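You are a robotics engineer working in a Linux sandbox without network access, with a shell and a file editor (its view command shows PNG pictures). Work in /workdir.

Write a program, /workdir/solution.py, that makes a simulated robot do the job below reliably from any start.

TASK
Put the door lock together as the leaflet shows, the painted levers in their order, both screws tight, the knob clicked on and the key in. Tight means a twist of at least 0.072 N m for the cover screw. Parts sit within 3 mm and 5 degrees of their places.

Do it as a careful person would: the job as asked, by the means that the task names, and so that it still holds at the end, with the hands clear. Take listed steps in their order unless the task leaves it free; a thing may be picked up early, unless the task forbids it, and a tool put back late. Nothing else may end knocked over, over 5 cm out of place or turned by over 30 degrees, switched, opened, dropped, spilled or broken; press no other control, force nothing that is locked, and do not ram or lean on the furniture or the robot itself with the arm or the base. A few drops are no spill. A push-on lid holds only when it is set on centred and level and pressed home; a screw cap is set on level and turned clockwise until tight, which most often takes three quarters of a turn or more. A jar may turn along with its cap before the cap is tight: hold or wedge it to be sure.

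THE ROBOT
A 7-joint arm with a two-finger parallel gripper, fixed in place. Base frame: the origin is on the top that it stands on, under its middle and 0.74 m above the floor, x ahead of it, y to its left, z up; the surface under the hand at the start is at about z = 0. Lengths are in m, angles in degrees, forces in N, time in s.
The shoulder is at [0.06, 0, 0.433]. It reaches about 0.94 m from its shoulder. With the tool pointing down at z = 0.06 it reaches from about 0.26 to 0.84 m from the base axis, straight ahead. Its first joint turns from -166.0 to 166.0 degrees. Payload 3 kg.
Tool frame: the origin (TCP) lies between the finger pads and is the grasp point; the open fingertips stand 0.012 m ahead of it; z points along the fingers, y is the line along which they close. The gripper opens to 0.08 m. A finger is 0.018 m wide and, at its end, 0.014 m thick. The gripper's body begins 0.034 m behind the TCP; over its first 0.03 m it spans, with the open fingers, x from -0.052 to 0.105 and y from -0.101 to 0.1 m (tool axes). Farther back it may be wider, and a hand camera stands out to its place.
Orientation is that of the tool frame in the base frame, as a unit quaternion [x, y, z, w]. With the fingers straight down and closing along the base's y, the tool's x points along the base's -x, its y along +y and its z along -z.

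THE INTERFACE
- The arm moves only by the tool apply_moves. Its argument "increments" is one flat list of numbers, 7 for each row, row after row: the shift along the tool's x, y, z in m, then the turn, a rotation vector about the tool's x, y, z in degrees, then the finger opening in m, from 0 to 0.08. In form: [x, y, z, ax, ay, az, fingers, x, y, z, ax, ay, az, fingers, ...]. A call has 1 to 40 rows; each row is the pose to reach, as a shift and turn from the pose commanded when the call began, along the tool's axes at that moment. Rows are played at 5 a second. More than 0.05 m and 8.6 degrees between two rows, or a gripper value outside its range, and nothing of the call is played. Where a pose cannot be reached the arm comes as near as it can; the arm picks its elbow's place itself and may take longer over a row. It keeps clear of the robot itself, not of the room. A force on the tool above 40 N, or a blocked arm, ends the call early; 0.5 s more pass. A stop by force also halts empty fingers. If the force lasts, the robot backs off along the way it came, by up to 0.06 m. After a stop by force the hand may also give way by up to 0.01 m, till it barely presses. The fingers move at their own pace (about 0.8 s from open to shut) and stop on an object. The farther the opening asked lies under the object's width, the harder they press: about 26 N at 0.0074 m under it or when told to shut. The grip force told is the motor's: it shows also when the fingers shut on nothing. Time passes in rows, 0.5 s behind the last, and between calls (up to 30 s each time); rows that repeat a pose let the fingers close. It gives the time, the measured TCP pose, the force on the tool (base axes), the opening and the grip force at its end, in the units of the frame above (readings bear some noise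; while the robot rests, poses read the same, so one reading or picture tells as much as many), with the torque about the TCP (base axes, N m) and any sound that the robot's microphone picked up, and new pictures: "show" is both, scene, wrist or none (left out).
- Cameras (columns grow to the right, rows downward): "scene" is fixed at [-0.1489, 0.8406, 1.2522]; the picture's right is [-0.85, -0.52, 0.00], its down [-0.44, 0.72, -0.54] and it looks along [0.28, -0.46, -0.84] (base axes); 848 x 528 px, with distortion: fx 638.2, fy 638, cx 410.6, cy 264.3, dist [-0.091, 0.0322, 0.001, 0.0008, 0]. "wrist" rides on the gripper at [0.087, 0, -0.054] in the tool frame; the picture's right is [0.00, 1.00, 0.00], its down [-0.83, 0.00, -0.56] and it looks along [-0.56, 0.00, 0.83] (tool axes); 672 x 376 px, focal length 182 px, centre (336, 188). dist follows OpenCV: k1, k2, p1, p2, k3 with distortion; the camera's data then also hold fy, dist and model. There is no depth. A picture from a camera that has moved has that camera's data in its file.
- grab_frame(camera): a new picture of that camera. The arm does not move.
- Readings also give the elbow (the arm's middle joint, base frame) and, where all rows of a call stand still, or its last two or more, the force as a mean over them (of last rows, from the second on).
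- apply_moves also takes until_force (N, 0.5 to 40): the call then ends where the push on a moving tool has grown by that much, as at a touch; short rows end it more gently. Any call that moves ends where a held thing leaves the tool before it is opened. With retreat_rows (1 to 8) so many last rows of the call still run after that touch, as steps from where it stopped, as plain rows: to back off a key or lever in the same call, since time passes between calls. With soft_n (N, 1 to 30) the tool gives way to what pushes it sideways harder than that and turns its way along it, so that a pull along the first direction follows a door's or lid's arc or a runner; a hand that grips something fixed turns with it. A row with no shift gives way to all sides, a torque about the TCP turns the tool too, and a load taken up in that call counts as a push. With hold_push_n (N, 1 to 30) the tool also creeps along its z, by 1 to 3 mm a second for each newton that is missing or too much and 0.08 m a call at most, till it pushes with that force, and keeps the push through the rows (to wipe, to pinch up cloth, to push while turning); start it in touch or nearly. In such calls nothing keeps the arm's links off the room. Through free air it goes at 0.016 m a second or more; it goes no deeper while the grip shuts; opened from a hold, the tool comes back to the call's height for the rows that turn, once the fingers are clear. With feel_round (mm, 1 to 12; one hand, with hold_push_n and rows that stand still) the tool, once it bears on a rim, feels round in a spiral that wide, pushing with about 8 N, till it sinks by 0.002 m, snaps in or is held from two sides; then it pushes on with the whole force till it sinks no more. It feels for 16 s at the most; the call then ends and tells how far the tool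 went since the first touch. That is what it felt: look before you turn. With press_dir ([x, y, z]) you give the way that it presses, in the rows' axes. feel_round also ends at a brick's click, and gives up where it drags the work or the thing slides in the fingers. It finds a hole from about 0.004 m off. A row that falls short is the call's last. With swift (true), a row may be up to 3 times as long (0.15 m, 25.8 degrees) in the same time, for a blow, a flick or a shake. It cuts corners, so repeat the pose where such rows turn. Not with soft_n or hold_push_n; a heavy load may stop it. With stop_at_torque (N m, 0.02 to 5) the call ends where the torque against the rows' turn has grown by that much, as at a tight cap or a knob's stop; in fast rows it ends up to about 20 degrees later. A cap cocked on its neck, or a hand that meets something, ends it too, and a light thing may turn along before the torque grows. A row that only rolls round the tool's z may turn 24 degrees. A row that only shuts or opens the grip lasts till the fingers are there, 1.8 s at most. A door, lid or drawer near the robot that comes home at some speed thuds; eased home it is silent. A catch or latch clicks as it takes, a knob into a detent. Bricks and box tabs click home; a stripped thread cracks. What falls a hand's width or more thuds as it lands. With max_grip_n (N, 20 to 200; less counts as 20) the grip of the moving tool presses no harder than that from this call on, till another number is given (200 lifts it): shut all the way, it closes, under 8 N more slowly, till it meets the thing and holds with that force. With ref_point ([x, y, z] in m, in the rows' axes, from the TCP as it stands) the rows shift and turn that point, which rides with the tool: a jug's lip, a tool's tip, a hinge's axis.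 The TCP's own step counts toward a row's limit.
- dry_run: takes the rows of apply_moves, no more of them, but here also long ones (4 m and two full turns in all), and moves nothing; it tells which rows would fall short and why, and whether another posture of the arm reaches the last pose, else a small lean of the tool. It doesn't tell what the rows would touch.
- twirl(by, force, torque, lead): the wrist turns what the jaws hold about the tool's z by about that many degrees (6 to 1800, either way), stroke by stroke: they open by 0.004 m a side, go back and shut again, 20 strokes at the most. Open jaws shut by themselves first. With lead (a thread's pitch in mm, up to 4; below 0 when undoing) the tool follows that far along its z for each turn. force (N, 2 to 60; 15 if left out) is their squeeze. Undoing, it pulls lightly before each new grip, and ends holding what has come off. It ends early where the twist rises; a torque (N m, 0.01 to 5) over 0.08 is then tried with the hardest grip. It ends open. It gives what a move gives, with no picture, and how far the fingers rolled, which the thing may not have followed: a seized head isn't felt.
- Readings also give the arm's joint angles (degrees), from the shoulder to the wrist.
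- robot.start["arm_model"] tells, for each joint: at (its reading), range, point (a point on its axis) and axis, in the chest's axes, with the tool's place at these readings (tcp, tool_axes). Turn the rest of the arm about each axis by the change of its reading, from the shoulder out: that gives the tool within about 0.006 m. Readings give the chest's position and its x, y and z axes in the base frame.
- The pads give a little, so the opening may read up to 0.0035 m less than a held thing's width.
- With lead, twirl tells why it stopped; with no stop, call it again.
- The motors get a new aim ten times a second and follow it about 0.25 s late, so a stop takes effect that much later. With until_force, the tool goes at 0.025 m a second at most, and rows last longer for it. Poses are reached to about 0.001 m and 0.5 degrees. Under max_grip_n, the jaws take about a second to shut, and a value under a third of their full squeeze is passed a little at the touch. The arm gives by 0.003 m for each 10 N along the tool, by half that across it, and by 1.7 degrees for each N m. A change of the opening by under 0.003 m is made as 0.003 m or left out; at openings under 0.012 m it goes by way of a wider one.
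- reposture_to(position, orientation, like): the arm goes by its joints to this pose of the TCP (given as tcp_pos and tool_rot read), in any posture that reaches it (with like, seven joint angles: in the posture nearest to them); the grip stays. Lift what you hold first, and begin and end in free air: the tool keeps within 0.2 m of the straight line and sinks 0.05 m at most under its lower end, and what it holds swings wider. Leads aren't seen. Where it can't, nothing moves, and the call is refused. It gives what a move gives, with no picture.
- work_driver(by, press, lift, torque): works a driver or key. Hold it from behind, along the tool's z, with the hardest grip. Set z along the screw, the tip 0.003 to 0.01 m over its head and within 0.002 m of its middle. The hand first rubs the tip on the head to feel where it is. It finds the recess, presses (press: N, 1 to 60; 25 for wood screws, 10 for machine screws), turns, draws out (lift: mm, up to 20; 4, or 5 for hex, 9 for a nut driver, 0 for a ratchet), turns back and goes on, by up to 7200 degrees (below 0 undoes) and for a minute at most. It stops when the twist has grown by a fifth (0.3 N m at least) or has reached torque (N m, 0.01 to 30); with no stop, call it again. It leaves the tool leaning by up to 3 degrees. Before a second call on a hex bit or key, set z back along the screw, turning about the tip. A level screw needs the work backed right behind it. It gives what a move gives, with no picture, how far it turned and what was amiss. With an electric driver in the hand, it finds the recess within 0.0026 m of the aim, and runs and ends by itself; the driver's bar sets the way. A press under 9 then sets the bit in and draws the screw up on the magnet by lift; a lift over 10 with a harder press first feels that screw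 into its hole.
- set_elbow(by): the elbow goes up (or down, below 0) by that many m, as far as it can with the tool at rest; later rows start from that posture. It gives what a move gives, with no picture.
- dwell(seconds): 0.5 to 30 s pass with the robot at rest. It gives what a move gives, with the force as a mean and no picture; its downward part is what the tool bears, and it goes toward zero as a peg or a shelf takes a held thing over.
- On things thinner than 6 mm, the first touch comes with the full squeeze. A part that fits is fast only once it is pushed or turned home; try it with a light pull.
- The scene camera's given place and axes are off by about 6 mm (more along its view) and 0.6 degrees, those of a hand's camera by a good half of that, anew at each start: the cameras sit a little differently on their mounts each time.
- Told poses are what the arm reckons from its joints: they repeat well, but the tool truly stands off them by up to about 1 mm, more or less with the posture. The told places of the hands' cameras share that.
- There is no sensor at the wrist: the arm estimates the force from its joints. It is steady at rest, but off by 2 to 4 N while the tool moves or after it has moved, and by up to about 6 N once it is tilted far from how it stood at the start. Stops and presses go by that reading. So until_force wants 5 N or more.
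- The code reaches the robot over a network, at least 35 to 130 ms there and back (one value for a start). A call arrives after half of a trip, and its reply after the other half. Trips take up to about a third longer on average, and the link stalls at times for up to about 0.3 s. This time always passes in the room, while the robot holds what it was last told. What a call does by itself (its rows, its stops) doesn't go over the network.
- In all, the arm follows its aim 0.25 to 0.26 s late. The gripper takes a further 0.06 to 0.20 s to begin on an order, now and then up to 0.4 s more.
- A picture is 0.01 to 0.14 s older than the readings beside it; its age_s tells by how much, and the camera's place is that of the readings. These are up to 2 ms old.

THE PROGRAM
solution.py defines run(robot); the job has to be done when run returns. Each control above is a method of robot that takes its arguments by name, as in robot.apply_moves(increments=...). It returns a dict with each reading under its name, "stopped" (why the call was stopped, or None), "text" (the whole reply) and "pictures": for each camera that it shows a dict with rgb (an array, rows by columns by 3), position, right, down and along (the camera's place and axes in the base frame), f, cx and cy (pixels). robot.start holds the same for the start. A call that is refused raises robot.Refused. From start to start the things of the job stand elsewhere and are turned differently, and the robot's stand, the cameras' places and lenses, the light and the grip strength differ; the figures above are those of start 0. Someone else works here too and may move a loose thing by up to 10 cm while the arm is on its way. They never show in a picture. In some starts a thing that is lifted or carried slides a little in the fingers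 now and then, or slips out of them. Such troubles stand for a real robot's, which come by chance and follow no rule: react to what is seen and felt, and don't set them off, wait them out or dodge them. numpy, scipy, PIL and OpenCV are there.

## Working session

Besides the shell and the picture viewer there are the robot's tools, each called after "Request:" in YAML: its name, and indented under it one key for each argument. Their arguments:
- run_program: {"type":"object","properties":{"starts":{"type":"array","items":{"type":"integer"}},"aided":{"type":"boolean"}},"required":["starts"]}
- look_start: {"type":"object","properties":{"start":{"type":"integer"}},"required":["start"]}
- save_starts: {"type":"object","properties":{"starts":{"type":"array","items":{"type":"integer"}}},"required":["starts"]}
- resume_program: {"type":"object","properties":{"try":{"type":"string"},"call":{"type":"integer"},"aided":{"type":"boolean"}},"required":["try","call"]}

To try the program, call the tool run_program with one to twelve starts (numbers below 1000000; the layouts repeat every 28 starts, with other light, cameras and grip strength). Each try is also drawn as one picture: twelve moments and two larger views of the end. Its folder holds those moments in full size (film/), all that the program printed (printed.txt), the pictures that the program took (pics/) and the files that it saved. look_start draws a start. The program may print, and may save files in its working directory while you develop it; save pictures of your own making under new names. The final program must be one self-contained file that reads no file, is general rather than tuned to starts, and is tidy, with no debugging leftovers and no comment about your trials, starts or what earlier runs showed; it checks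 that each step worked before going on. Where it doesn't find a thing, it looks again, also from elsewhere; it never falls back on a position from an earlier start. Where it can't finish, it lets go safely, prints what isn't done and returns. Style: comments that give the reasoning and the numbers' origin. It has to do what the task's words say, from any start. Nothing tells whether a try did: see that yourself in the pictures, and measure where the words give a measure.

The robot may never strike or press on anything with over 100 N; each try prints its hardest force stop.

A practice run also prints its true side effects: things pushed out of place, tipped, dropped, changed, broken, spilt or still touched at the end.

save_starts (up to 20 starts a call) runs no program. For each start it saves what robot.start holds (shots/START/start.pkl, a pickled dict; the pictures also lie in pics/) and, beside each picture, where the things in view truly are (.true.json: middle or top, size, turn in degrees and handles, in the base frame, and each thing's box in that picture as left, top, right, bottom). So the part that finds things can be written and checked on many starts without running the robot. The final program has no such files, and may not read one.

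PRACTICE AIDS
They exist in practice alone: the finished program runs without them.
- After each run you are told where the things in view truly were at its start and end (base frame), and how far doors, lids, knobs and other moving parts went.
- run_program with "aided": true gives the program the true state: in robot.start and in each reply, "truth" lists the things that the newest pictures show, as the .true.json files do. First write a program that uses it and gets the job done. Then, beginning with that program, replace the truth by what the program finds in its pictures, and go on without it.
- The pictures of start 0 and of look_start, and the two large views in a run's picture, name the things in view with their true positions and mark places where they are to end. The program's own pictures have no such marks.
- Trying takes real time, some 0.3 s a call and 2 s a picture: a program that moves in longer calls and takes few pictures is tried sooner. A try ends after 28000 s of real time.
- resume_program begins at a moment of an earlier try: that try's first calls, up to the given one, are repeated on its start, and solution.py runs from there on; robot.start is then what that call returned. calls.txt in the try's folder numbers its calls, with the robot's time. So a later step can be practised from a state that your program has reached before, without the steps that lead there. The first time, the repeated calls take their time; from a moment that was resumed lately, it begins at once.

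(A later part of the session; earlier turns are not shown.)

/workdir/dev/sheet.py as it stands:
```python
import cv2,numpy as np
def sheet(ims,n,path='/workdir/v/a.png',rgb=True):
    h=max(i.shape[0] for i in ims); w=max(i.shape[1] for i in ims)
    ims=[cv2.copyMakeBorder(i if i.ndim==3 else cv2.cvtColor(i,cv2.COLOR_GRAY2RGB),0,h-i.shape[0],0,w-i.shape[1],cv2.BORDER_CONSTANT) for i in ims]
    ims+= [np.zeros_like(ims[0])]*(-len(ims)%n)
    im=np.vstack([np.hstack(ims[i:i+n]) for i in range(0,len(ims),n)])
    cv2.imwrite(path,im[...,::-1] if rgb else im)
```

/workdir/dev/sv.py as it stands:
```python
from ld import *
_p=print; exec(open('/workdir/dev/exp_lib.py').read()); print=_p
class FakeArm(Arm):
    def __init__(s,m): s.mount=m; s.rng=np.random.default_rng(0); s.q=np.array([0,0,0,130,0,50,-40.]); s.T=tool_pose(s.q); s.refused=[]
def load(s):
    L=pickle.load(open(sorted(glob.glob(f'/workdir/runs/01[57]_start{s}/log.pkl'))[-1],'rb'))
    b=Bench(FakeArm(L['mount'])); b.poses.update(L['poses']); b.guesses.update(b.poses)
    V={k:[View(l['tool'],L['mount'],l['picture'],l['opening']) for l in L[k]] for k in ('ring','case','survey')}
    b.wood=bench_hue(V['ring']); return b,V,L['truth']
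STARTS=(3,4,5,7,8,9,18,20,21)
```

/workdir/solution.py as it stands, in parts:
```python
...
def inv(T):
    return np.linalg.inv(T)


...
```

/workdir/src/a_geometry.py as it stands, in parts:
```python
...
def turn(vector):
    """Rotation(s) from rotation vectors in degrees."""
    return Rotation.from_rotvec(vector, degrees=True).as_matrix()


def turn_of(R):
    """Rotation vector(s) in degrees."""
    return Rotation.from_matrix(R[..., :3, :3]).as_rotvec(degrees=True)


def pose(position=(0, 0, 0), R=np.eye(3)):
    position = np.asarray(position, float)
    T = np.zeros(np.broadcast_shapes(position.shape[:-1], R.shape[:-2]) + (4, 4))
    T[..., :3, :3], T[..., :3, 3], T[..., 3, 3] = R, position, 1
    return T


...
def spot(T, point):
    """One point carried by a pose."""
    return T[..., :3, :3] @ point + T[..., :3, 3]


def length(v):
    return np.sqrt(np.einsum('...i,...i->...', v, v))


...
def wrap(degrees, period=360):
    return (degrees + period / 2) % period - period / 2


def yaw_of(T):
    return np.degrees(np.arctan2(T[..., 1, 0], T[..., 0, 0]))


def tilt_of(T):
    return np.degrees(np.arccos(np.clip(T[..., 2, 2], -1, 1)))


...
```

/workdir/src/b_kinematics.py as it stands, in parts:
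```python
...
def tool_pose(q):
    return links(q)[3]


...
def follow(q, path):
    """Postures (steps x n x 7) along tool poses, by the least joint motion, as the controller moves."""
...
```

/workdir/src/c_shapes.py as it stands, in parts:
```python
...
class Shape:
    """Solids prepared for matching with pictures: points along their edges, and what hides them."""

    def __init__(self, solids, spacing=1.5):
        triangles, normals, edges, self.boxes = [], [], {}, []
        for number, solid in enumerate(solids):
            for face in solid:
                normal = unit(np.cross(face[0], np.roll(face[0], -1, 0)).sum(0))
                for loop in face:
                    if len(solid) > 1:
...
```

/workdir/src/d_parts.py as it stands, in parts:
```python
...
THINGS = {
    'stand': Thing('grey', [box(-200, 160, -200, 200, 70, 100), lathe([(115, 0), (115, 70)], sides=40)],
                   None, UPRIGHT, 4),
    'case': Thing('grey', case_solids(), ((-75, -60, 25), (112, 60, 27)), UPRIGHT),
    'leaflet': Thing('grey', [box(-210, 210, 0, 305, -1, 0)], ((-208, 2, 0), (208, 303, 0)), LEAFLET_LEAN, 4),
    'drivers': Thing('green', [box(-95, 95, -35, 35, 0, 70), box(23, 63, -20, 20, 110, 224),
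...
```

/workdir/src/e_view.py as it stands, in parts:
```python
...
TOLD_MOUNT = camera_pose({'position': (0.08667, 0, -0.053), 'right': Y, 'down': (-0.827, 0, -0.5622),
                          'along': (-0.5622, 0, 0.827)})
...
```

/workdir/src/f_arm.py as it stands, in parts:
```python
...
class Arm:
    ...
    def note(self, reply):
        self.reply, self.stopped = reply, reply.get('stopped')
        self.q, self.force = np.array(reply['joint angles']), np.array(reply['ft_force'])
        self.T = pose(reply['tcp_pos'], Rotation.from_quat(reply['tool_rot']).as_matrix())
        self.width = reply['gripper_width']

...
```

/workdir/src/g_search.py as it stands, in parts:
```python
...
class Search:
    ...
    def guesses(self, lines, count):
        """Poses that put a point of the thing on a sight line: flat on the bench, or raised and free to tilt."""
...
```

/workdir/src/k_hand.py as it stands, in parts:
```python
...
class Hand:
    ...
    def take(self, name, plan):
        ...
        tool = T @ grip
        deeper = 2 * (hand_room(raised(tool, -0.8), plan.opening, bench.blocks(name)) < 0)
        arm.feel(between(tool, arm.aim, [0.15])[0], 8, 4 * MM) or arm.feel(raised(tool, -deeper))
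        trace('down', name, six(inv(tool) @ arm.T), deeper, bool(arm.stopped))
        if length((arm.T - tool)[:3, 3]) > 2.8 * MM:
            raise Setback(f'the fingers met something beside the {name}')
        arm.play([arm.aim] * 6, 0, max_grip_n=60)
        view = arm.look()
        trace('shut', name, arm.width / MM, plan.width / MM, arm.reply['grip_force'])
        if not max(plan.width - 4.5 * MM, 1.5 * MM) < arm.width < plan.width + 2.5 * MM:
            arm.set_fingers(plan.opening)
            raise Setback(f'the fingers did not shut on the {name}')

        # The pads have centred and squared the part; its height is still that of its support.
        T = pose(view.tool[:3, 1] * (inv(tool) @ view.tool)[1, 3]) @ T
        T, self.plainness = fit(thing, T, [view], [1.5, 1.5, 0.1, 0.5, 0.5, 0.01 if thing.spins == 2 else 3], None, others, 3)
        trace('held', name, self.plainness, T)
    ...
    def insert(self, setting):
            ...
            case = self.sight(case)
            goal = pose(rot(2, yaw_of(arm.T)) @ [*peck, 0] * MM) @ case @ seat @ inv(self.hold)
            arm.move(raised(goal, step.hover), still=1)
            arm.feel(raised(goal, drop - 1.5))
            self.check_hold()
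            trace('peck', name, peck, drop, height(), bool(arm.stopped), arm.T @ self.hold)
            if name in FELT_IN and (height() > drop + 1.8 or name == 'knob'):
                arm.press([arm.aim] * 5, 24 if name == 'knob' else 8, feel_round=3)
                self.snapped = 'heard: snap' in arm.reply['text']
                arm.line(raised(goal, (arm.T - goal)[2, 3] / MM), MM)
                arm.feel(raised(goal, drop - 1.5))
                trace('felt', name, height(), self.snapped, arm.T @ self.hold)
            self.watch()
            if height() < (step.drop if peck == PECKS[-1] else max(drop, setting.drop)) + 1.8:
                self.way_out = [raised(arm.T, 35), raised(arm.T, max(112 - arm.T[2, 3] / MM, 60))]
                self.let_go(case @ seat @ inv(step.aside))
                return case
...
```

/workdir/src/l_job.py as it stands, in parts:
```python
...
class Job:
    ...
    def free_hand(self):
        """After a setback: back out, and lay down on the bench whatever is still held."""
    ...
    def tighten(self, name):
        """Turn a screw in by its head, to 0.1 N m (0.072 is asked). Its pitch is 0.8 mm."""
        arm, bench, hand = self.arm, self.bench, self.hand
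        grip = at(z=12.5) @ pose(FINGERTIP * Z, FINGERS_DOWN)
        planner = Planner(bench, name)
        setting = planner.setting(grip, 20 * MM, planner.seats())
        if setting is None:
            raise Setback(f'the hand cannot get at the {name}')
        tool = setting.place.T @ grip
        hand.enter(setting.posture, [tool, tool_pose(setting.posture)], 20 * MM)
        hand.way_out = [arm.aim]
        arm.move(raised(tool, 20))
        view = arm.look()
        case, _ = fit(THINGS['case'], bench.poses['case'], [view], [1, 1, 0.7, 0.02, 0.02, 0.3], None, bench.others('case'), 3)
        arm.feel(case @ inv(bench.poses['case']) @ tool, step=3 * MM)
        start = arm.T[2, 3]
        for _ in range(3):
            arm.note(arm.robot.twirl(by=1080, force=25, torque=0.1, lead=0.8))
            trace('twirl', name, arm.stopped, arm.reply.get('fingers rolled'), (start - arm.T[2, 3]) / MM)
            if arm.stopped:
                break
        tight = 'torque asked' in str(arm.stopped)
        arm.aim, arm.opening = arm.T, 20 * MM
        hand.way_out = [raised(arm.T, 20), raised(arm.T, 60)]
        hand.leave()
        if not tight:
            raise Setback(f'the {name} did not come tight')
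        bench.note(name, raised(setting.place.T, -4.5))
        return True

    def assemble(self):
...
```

```bash
cd /workdir; ls runs/017_start8/pics | sed -n 5,10p; cat > dev/exp_lib.py <<'E'
import pickle, os, sys, builtins, time, traceback
np.set_printoptions(precision=1, suppress=True, linewidth=170)
def six(T): return np.r_[T[:3,3]*1000,turn_of(T)]
def fmt(x):
    if isinstance(x,(float,np.floating)): return round(float(x),2)
    if isinstance(x,np.ndarray): return '['+' '.join('%g'%(round(float(v),1)+0) for v in x.ravel())+']'
    return x
def print(*a):
    with open('dbg.txt','a') as f: builtins.print(DEV['robot'].n,*map(fmt,a),file=f)
LIMIT=600; DEV={}; T0=time.time()
def trace(*a):
    a=list(a)
    if getattr(a[-1],'shape',0)==(4,4):
        with open('log.pkl','ab') as f: pickle.dump(dict(tag=a[0],n=DEV['robot'].n,name=a[1],T=a[-1]),f)
        a[-1:]=['vs',versus(a[1],a[-1],DEV['robot'].truth)]
    if a[0] in('FITTED','survey'):
        import resource
        a+=['t=%d cpu=%d sim=%d mem=%d'%(time.time()-T0,time.process_time(),DEV['job'].arm.reply['clock'],resource.getrusage(0).ru_maxrss/1000)]; j=DEV['job']; b=j.bench
        pickle.dump(dict(poses=b.poses,guesses=b.guesses,fitted=b.fitted,wood=b.wood,mount=j.arm.mount,tight=j.tight,opening=j.arm.opening),open('state%d.pkl'%DEV['robot'].n,'wb'))
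    print(*a)
class Proxy:
    def __init__(s,r): s.r=r; s.start=r.start; s.Refused=r.Refused; s.n=0; s.truth={}; s.eat(r.start)
    def eat(s,r):
        k=0
        for t in r.get('truth',[]):
            if t['name'].endswith('screw'): k+=1; s.truth['screw%d'%k]=t
            s.truth[t['name']]=t
    def __getattr__(s,name):
        def f(**k):
            d={a:(np.round(b,3).tolist() if a in('position','press_dir') else np.round(b).astype(int).tolist() if a=='like' else (len(b)//7,np.round(np.array(b[-7:])*[1e3,1e3,1e3,1,1,1,1e3],1).tolist()) if a=='increments' else b) for a,b in k.items() if a!='orientation'}
            with open('trace.txt','a') as o:
                t=time.time()
                try: r=getattr(s.r,name)(**k)
                except s.Refused as e: o.write(f'REFUSED {name} {d} {e}\n'); raise
                s.n+=1; s.eat(r)
                o.write(f"{s.n} {time.time()-t:.1f}s {name} {d} -> "+(f"t={r['clock']} p={r['tcp_pos']} F={r['ft_force']} w={r['gripper_width']} q={np.round(r['joint angles']).astype(int).tolist()} {r['stopped'] or ''} {' '.join(l for l in r['text'].splitlines() if 'heard' in l or 'short' in l or 'went' in l)}" if 'tcp_pos' in r else r['text'][:300])+'\n')
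            return r
        return f
_look=Arm.look
def look(self):
    v=_look(self); j=DEV['job']
    with open('log.pkl','ab') as f: pickle.dump(dict(tag='look',n=DEV['robot'].n,tool=v.tool,opening=v.opening,mount=self.mount,f=v.f,c=v.centre+.5,poses=j.bench.poses,name=j.hand.name,hold=j.hand.hold,truth=DEV['robot'].truth,q=self.q,png=cv2.imencode('.png',v.rgb)[1]),f)
    return v
Arm.look=look
_init=Job.__init__
def init(self,robot): DEV['job']=self; _init(self,robot)
Job.__init__=init
def guarded(f):
    def run(robot):
        import signal,threading
        def late(*a): raise KeyboardInterrupt('watchdog')
        signal.signal(signal.SIGALRM,late); signal.alarm(LIMIT)
        t=threading.Timer(LIMIT+60,lambda:os._exit(1)); t.daemon=True; t.start()
        DEV['robot']=Proxy(robot); cv2.setNumThreads(1)
        try: f(DEV['robot'])
        except BaseException: print(traceback.format_exc())
        signal.alarm(0); t.cancel()
    return run
TN={'follower':'follower','deadbolt':'deadbolt','snib':'snib','spring':'latch spring','latch bolt':'latch bolt','cover':'lock cover','keep':'bolt keep','key':'door key','spindle':'square spindle','rose':'knob rose','knob':'oval door knob','first screw':'cover screw','second screw':'cover screw'}
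for c in ('red','blue','yellow','green','orange'): TN[c+' lever']=c+'-painted lock lever'
def versus(n,T,truth):
    t=truth.get(TN.get(n)); m=spot(T,THINGS[n].middle)
    if t is None: return np.zeros(0)
    if 'screw' in n: t=min((truth[k] for k in truth if k.startswith('screw') or k=='cover screw'),key=lambda t:length(m-t['centre']))
    per={'spindle':90,'knob':180,'spring':180,'rose':1e-3}.get(n,1e-3 if 'screw' in n else 360)
    return np.r_[(m-t['centre'])*1000,wrap(yaw_of(T)-t.get('yaw',0),per),0 if n=='spring' else tilt_of(T)-t.get('tilt',0)]
E
cat > dev/go_on.py <<'E'
_persist=Job.persist
def persist(self,action,name,tries):
    try: _persist(self,action,name,min(tries,TRIES))
    except Exception as e:
        print('GAVE UP',name,e if isinstance(e,Setback) else traceback.format_exc())
        try: self.free_hand()
        except Exception: print(traceback.format_exc())
        if name=='cover' or action.__name__=='x': raise
Job.persist=persist
TRIES=3; LIMIT=2400
run=guarded(run)
E
sed -i "s#^_p=print.*#_p=print; exec(open('/workdir/dev/exp_lib.py').read()); print=_p; trace=lambda *a:None; Arm.look=_look#" dev/sv.py
cat > dev/smoke.py <<'E'
from sv import *
class Fake:
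    class Refused(Exception): pass
    def __init__(s): s.q=np.array([0,0,0,130,0,50,-40.]); s.T=tool_pose(s.q); s.w=.08; s.clock=0; s.n=0; s.pics=0; s.start=s.reply(); s.shut=0
    def reply(s,**k): s.n+=1; return {'stopped':None,'text':'heard: snap','joint angles':s.q,'ft_force':[0,0,0],'tcp_pos':s.T[:3,3],'tool_rot':Rotation.from_matrix(s.T[:3,:3]).as_quat(),'gripper_width':s.w,'grip_force':0,'clock':s.clock,'pictures':{'wrist':dict(rgb=np.zeros((376,672,3),np.uint8),f=182,cx=336,cy=188,position=(s.T@TOLD_MOUNT)[:3,3],right=(s.T@TOLD_MOUNT)[:3,0],down=(s.T@TOLD_MOUNT)[:3,1],along=(s.T@TOLD_MOUNT)[:3,2])},**k}
    def apply_moves(s,increments,**k):
        r=np.reshape(increments,(-1,7)); assert len(r)<=40; P=s.T@pose(r[:,:3],turn(r[:,3:6])); D=inv(np.r_[[s.T],P[:-1]])@P
        assert length(D[:,:3,3]).max()<.05 and length(turn_of(D)).max()<8.6
        s.q=follow([s.q],P[::-4][::-1])[-1,0]; s.T=P[-1]; s.w=r[-1,6] or s.shut; s.clock+=.5+.2*len(r); s.pics+='show' in k; return s.reply()
    def reposture_to(s,position,orientation,like): s.q=np.array(like); s.T=tool_pose(s.q); s.clock+=2; return s.reply()
    def dry_run(s,increments): return {'text':''}
    def twirl(s,**k): return s.reply(stopped='torque asked')
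for st in map(int,sys.argv[1:]):
    R=Fake(); j=Job(R); b=j.bench; b.poses=pickle.load(open(f'/tmp/poses{st}.pkl','rb')); b.guesses=dict(b.poses); b.wood=np.zeros(2); b.unknown_height=60; t=time.time()
    j.get_bearings=lambda:None; rng=np.random.default_rng(0)
    fit=lambda S,T,*a,**k:(T,.8 if rng.random()>.02 else .5)
    def seek(n,*a):
        b.merits[n]=1
        if n in b.guesses: T=b.guesses[n]; b.note(n,T if tilt_of(T)>20 or 'screw' not in n else pose(T[:3,3]))
        return n in b.poses
    b.seek=seek; b.weigh=lambda v:None; b.review=lambda n:None
    def take(n,p): R.shut=p.width; Hand.take(j.hand,n,p)
    def drag(n,p): R.shut=0; Hand.drag(j.hand,n,p)
    j.hand.take=take; j.hand.drag=drag
    try: j.assemble()
    except Setback as e: print(e); j.free_hand()
    print(st,'calls',R.n,'pics',R.pics,'sim %d cpu %d'%(R.clock,time.time()-t))
E
cd dev; export OMP_NUM_THREADS=1 OPENBLAS_NUM_THREADS=1; timeout -s INT 200 python3 smoke.py 3 2>&1 | tail -12 & timeout -s INT 200 python3 smoke.py 18 2>&1 | tail -12; wait
```

```text
005_wrist.json
005_wrist.png
008_wrist.json
008_wrist.png
012_wrist.json
012_wrist.png
    if action(name):
       ~~~~~~^^^^^^
  File "/workdir/src/l_job.py", line 68, in advance
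    bench.locate(name)
    ~~~~~~~~~~~~^^^^^^
  File "/workdir/src/h_bench.py", line 190, in locate
    if self.inspect(name):
       ~~~~~~~~~~~~^^^^^^
  File "/workdir/src/h_bench.py", line 178, in inspect
    trace('inspect', name, len(self.evidence), self.merits[name], self.guesses[name])
    ^^^^^
NameError: name 'trace' is not defined. Did you mean: 'Place'? Or did you forget to import 'trace'?
    if action(name):
       ~~~~~~^^^^^^
  File "/workdir/src/l_job.py", line 68, in advance
    bench.locate(name)
    ~~~~~~~~~~~~^^^^^^
  File "/workdir/src/h_bench.py", line 190, in locate
    if self.inspect(name):
       ~~~~~~~~~~~~^^^^^^
  File "/workdir/src/h_bench.py", line 178, in inspect
    trace('inspect', name, len(self.evidence), self.merits[name], self.guesses[name])
    ^^^^^
NameError: name 'trace' is not defined. Did you mean: 'Place'? Or did you forget to import 'trace'?
```

```bash
cd /workdir; ls; wc -l src/*.py dev/*.py; cat dev/mk.sh dev/ld.py dev/smoke.py dev/go_on.py dev/exp_lib.py
```

```text
dev
pics
runs
shots
solution.py
src
start0
v
   167 src/a_geometry.py
   182 src/b_kinematics.py
   189 src/c_shapes.py
    85 src/d_parts.py
   166 src/e_view.py
   125 src/f_arm.py
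   278 src/g_search.py
   210 src/h_bench.py
    60 src/i_steps.py
   235 src/j_plans.py
   212 src/k_hand.py
   184 src/l_job.py
    22 dev/base0.py
    34 dev/calib0.py
    30 dev/cam.py
    64 dev/collect_main.py
    20 dev/exp1.py
    20 dev/exp2.py
    66 dev/exp_lib.py
    18 dev/fit1.py
    19 dev/fit2.py
    11 dev/go_on.py
    50 dev/kin.py
    26 dev/ld.py
     8 dev/lv.py
    37 dev/meas.py
    45 dev/mf.py
    15 dev/mfx.py
    55 dev/modelfit.py
     7 dev/sheet.py
    27 dev/smoke.py
    10 dev/sv.py
    12 dev/t.py
    12 dev/t2.py
    12 dev/t3.py
    28 dev/tp.py
    51 dev/view0.py
  2792 total
#!/bin/sh
# usage: mk.sh extra files...
cd /workdir; for f in src/[a-z]_*.py "$@"; do cat $f; echo; echo; done > solution.py; python3 -c "import time;t=time.time();import solution;print(time.time()-t)"
import glob,pickle,sys,time
sys.path.insert(0,'/workdir/dev')
from sheet import sheet
for f in sorted(glob.glob('/workdir/src/[a-z]_*.py')): exec(compile(open(f).read(),f,'exec'))
np.set_printoptions(precision=2, suppress=True, linewidth=170)
def six(T): return np.r_[T[:3,3]*1000,turn_of(T)]
def draw(items,v,size=500,pad=12,gamma=.7):
    uvs=[v.project(carry(T,S.points[v.edge_points(S,T,[o for o in items if o[1] is not T])])) for S,T in items]; uv=np.concatenate(uvs)
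    if not len(uv): return np.zeros((10,10,3),np.uint8)
    lo=np.maximum(uv.min(0)-pad,0).astype(int); hi=(uv.max(0)+pad).astype(int)
    im=v.rgb[lo[1]:hi[1],lo[0]:hi[0]]; sc=size/max(im.shape[:2])
    im=cv2.resize(((im/im.max())**gamma*255).astype(np.uint8),None,fx=sc,fy=sc,interpolation=cv2.INTER_CUBIC)
    for p in (uv-lo+.5)*sc-.5: cv2.circle(im,tuple((p*16).astype(int)),8,(255,0,255),-1,cv2.LINE_AA,4)
    return im
COL={'red':(220,30,30),'blue':(40,60,230),'yellow':(230,210,0),'green':(20,160,70),'orange':(250,130,0),'brass':(170,140,40),'grey':(130,140,160),'wood':(225,200,160),'striped':(0,0,0)}
def top(poses,c=None,span=1100,size=520,extra=(),title=''):
    c=np.mean([T[:2,3] for n,T in poses.items()],0) if c is None else np.array(c[:2]); im=np.full((size,size,3),255,np.uint8)
    px=lambda p:((p[...,:2]-c)*[1,-1]/MM*size/span+size/2).round().astype(np.int32)
    for n,T in sorted(poses.items(),key=lambda i:(i[0] in PARTS,spot(i[1],THINGS[i[0]].middle)[2])):
        for lo,hi,r in THINGS[n].boxes:
            p=grid(*zip(lo,hi)) if not r else np.r_[level(circle((hi-lo)[0]/2,*(hi+lo)[:2]/2),lo[2]),level(circle((hi-lo)[0]/2,*(hi+lo)[:2]/2),hi[2])]
            h=cv2.convexHull(px(carry(T,p*MM)))
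            if n not in('stand','leaflet'): cv2.fillConvexPoly(im,h,(255,0,255) if 'screw' in n else COL[THINGS[n].colour])
            cv2.polylines(im,[h],True,(255,0,255) if 'screw' in n else (60,60,60))
    for p in extra: cv2.circle(im,tuple(px(p)),1,(255,0,0),-1)
    cv2.putText(im,title,(4,16),0,.6,(255,0,0)); im[0]=im[:,0]=0; return im
from sv import *
class Fake:
    class Refused(Exception): pass
    def __init__(s): s.q=np.array([0,0,0,130,0,50,-40.]); s.T=tool_pose(s.q); s.w=.08; s.clock=0; s.n=0; s.pics=0; s.start=s.reply(); s.shut=0
    def reply(s,**k): s.n+=1; return {'stopped':None,'text':'heard: snap','joint angles':s.q,'ft_force':[0,0,0],'tcp_pos':s.T[:3,3],'tool_rot':Rotation.from_matrix(s.T[:3,:3]).as_quat(),'gripper_width':s.w,'grip_force':0,'clock':s.clock,'pictures':{'wrist':dict(rgb=np.zeros((376,672,3),np.uint8),f=182,cx=336,cy=188,position=(s.T@TOLD_MOUNT)[:3,3],right=(s.T@TOLD_MOUNT)[:3,0],down=(s.T@TOLD_MOUNT)[:3,1],along=(s.T@TOLD_MOUNT)[:3,2])},**k}
    def apply_moves(s,increments,**k):
        r=np.reshape(increments,(-1,7)); assert len(r)<=40; P=s.T@pose(r[:,:3],turn(r[:,3:6])); D=inv(np.r_[[s.T],P[:-1]])@P
        assert length(D[:,:3,3]).max()<.05 and length(turn_of(D)).max()<8.6
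        s.q=follow([s.q],P[::-4][::-1])[-1,0]; s.T=P[-1]; s.w=r[-1,6] or s.shut; s.clock+=.5+.2*len(r); s.pics+='show' in k; return s.reply()
    def reposture_to(s,position,orientation,like): s.q=np.array(like); s.T=tool_pose(s.q); s.clock+=2; return s.reply()
    def dry_run(s,increments): return {'text':''}
    def twirl(s,**k): return s.reply(stopped='torque asked')
for st in map(int,sys.argv[1:]):
    R=Fake(); j=Job(R); b=j.bench; b.poses=pickle.load(open(f'/tmp/poses{st}.pkl','rb')); b.guesses=dict(b.poses); b.wood=np.zeros(2); b.unknown_height=60; t=time.time()
    j.get_bearings=lambda:None; rng=np.random.default_rng(0)
    fit=lambda S,T,*a,**k:(T,.8 if rng.random()>.02 else .5)
    def seek(n,*a):
        b.merits[n]=1
        if n in b.guesses: T=b.guesses[n]; b.note(n,T if tilt_of(T)>20 or 'screw' not in n else pose(T[:3,3]))
        return n in b.poses
    b.seek=seek; b.weigh=lambda v:None; b.review=lambda n:None
    def take(n,p): R.shut=p.width; Hand.take(j.hand,n,p)
    def drag(n,p): R.shut=0; Hand.drag(j.hand,n,p)
    j.hand.take=take; j.hand.drag=drag
    try: j.assemble()
    except Setback as e: print(e); j.free_hand()
    print(st,'calls',R.n,'pics',R.pics,'sim %d cpu %d'%(R.clock,time.time()-t))
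_persist=Job.persist
def persist(self,action,name,tries):
    try: _persist(self,action,name,min(tries,TRIES))
    except Exception as e:
        print('GAVE UP',name,e if isinstance(e,Setback) else traceback.format_exc())
        try: self.free_hand()
        except Exception: print(traceback.format_exc())
        if name=='cover' or action.__name__=='x': raise
Job.persist=persist
TRIES=3; LIMIT=2400
run=guarded(run)
import pickle, os, sys, builtins, time, traceback
np.set_printoptions(precision=1, suppress=True, linewidth=170)
def six(T): return np.r_[T[:3,3]*1000,turn_of(T)]
def fmt(x):
    if isinstance(x,(float,np.floating)): return round(float(x),2)
    if isinstance(x,np.ndarray): return '['+' '.join('%g'%(round(float(v),1)+0) for v in x.ravel())+']'
    return x
def print(*a):
    with open('dbg.txt','a') as f: builtins.print(DEV['robot'].n,*map(fmt,a),file=f)
LIMIT=600; DEV={}; T0=time.time()
def trace(*a):
    a=list(a)
    if getattr(a[-1],'shape',0)==(4,4):
        with open('log.pkl','ab') as f: pickle.dump(dict(tag=a[0],n=DEV['robot'].n,name=a[1],T=a[-1]),f)
        a[-1:]=['vs',versus(a[1],a[-1],DEV['robot'].truth)]
    if a[0] in('FITTED','survey'):
        import resource
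        a+=['t=%d cpu=%d sim=%d mem=%d'%(time.time()-T0,time.process_time(),DEV['job'].arm.reply['clock'],resource.getrusage(0).ru_maxrss/1000)]; j=DEV['job']; b=j.bench
        pickle.dump(dict(poses=b.poses,guesses=b.guesses,fitted=b.fitted,wood=b.wood,mount=j.arm.mount,tight=j.tight,opening=j.arm.opening),open('state%d.pkl'%DEV['robot'].n,'wb'))
    print(*a)
class Proxy:
    def __init__(s,r): s.r=r; s.start=r.start; s.Refused=r.Refused; s.n=0; s.truth={}; s.eat(r.start)
    def eat(s,r):
        k=0
        for t in r.get('truth',[]):
            if t['name'].endswith('screw'): k+=1; s.truth['screw%d'%k]=t
            s.truth[t['name']]=t
    def __getattr__(s,name):
        def f(**k):
            d={a:(np.round(b,3).tolist() if a in('position','press_dir') else np.round(b).astype(int).tolist() if a=='like' else (len(b)//7,np.round(np.array(b[-7:])*[1e3,1e3,1e3,1,1,1,1e3],1).tolist()) if a=='increments' else b) for a,b in k.items() if a!='orientation'}
            with open('trace.txt','a') as o:
                t=time.time()
                try: r=getattr(s.r,name)(**k)
                except s.Refused as e: o.write(f'REFUSED {name} {d} {e}\n'); raise
                s.n+=1; s.eat(r)
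                o.write(f"{s.n} {time.time()-t:.1f}s {name} {d} -> "+(f"t={r['clock']} p={r['tcp_pos']} F={r['ft_force']} w={r['gripper_width']} q={np.round(r['joint angles']).astype(int).tolist()} {r['stopped'] or ''} {' '.join(l for l in r['text'].splitlines() if 'heard' in l or 'short' in l or 'went' in l)}" if 'tcp_pos' in r else r['text'][:300])+'\n')
            return r
        return f
_look=Arm.look
def look(self):
    v=_look(self); j=DEV['job']
    with open('log.pkl','ab') as f: pickle.dump(dict(tag='look',n=DEV['robot'].n,tool=v.tool,opening=v.opening,mount=self.mount,f=v.f,c=v.centre+.5,poses=j.bench.poses,name=j.hand.name,hold=j.hand.hold,truth=DEV['robot'].truth,q=self.q,png=cv2.imencode('.png',v.rgb)[1]),f)
    return v
Arm.look=look
_init=Job.__init__
def init(self,robot): DEV['job']=self; _init(self,robot)
Job.__init__=init
def guarded(f):
    def run(robot):
        import signal,threading
        def late(*a): raise KeyboardInterrupt('watchdog')
        signal.signal(signal.SIGALRM,late); signal.alarm(LIMIT)
        t=threading.Timer(LIMIT+60,lambda:os._exit(1)); t.daemon=True; t.start()
        DEV['robot']=Proxy(robot); cv2.setNumThreads(1)
        try: f(DEV['robot'])
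        except BaseException: print(traceback.format_exc())
        signal.alarm(0); t.cancel()
    return run
TN={'follower':'follower','deadbolt':'deadbolt','snib':'snib','spring':'latch spring','latch bolt':'latch bolt','cover':'lock cover','keep':'bolt keep','key':'door key','spindle':'square spindle','rose':'knob rose','knob':'oval door knob','first screw':'cover screw','second screw':'cover screw'}
for c in ('red','blue','yellow','green','orange'): TN[c+' lever']=c+'-painted lock lever'
def versus(n,T,truth):
    t=truth.get(TN.get(n)); m=spot(T,THINGS[n].middle)
    if t is None: return np.zeros(0)
    if 'screw' in n: t=min((truth[k] for k in truth if k.startswith('screw') or k=='cover screw'),key=lambda t:length(m-t['centre']))
    per={'spindle':90,'knob':180,'spring':180,'rose':1e-3}.get(n,1e-3 if 'screw' in n else 360)
    return np.r_[(m-t['centre'])*1000,wrap(yaw_of(T)-t.get('yaw',0),per),0 if n=='spring' else tilt_of(T)-t.get('tilt',0)]
```

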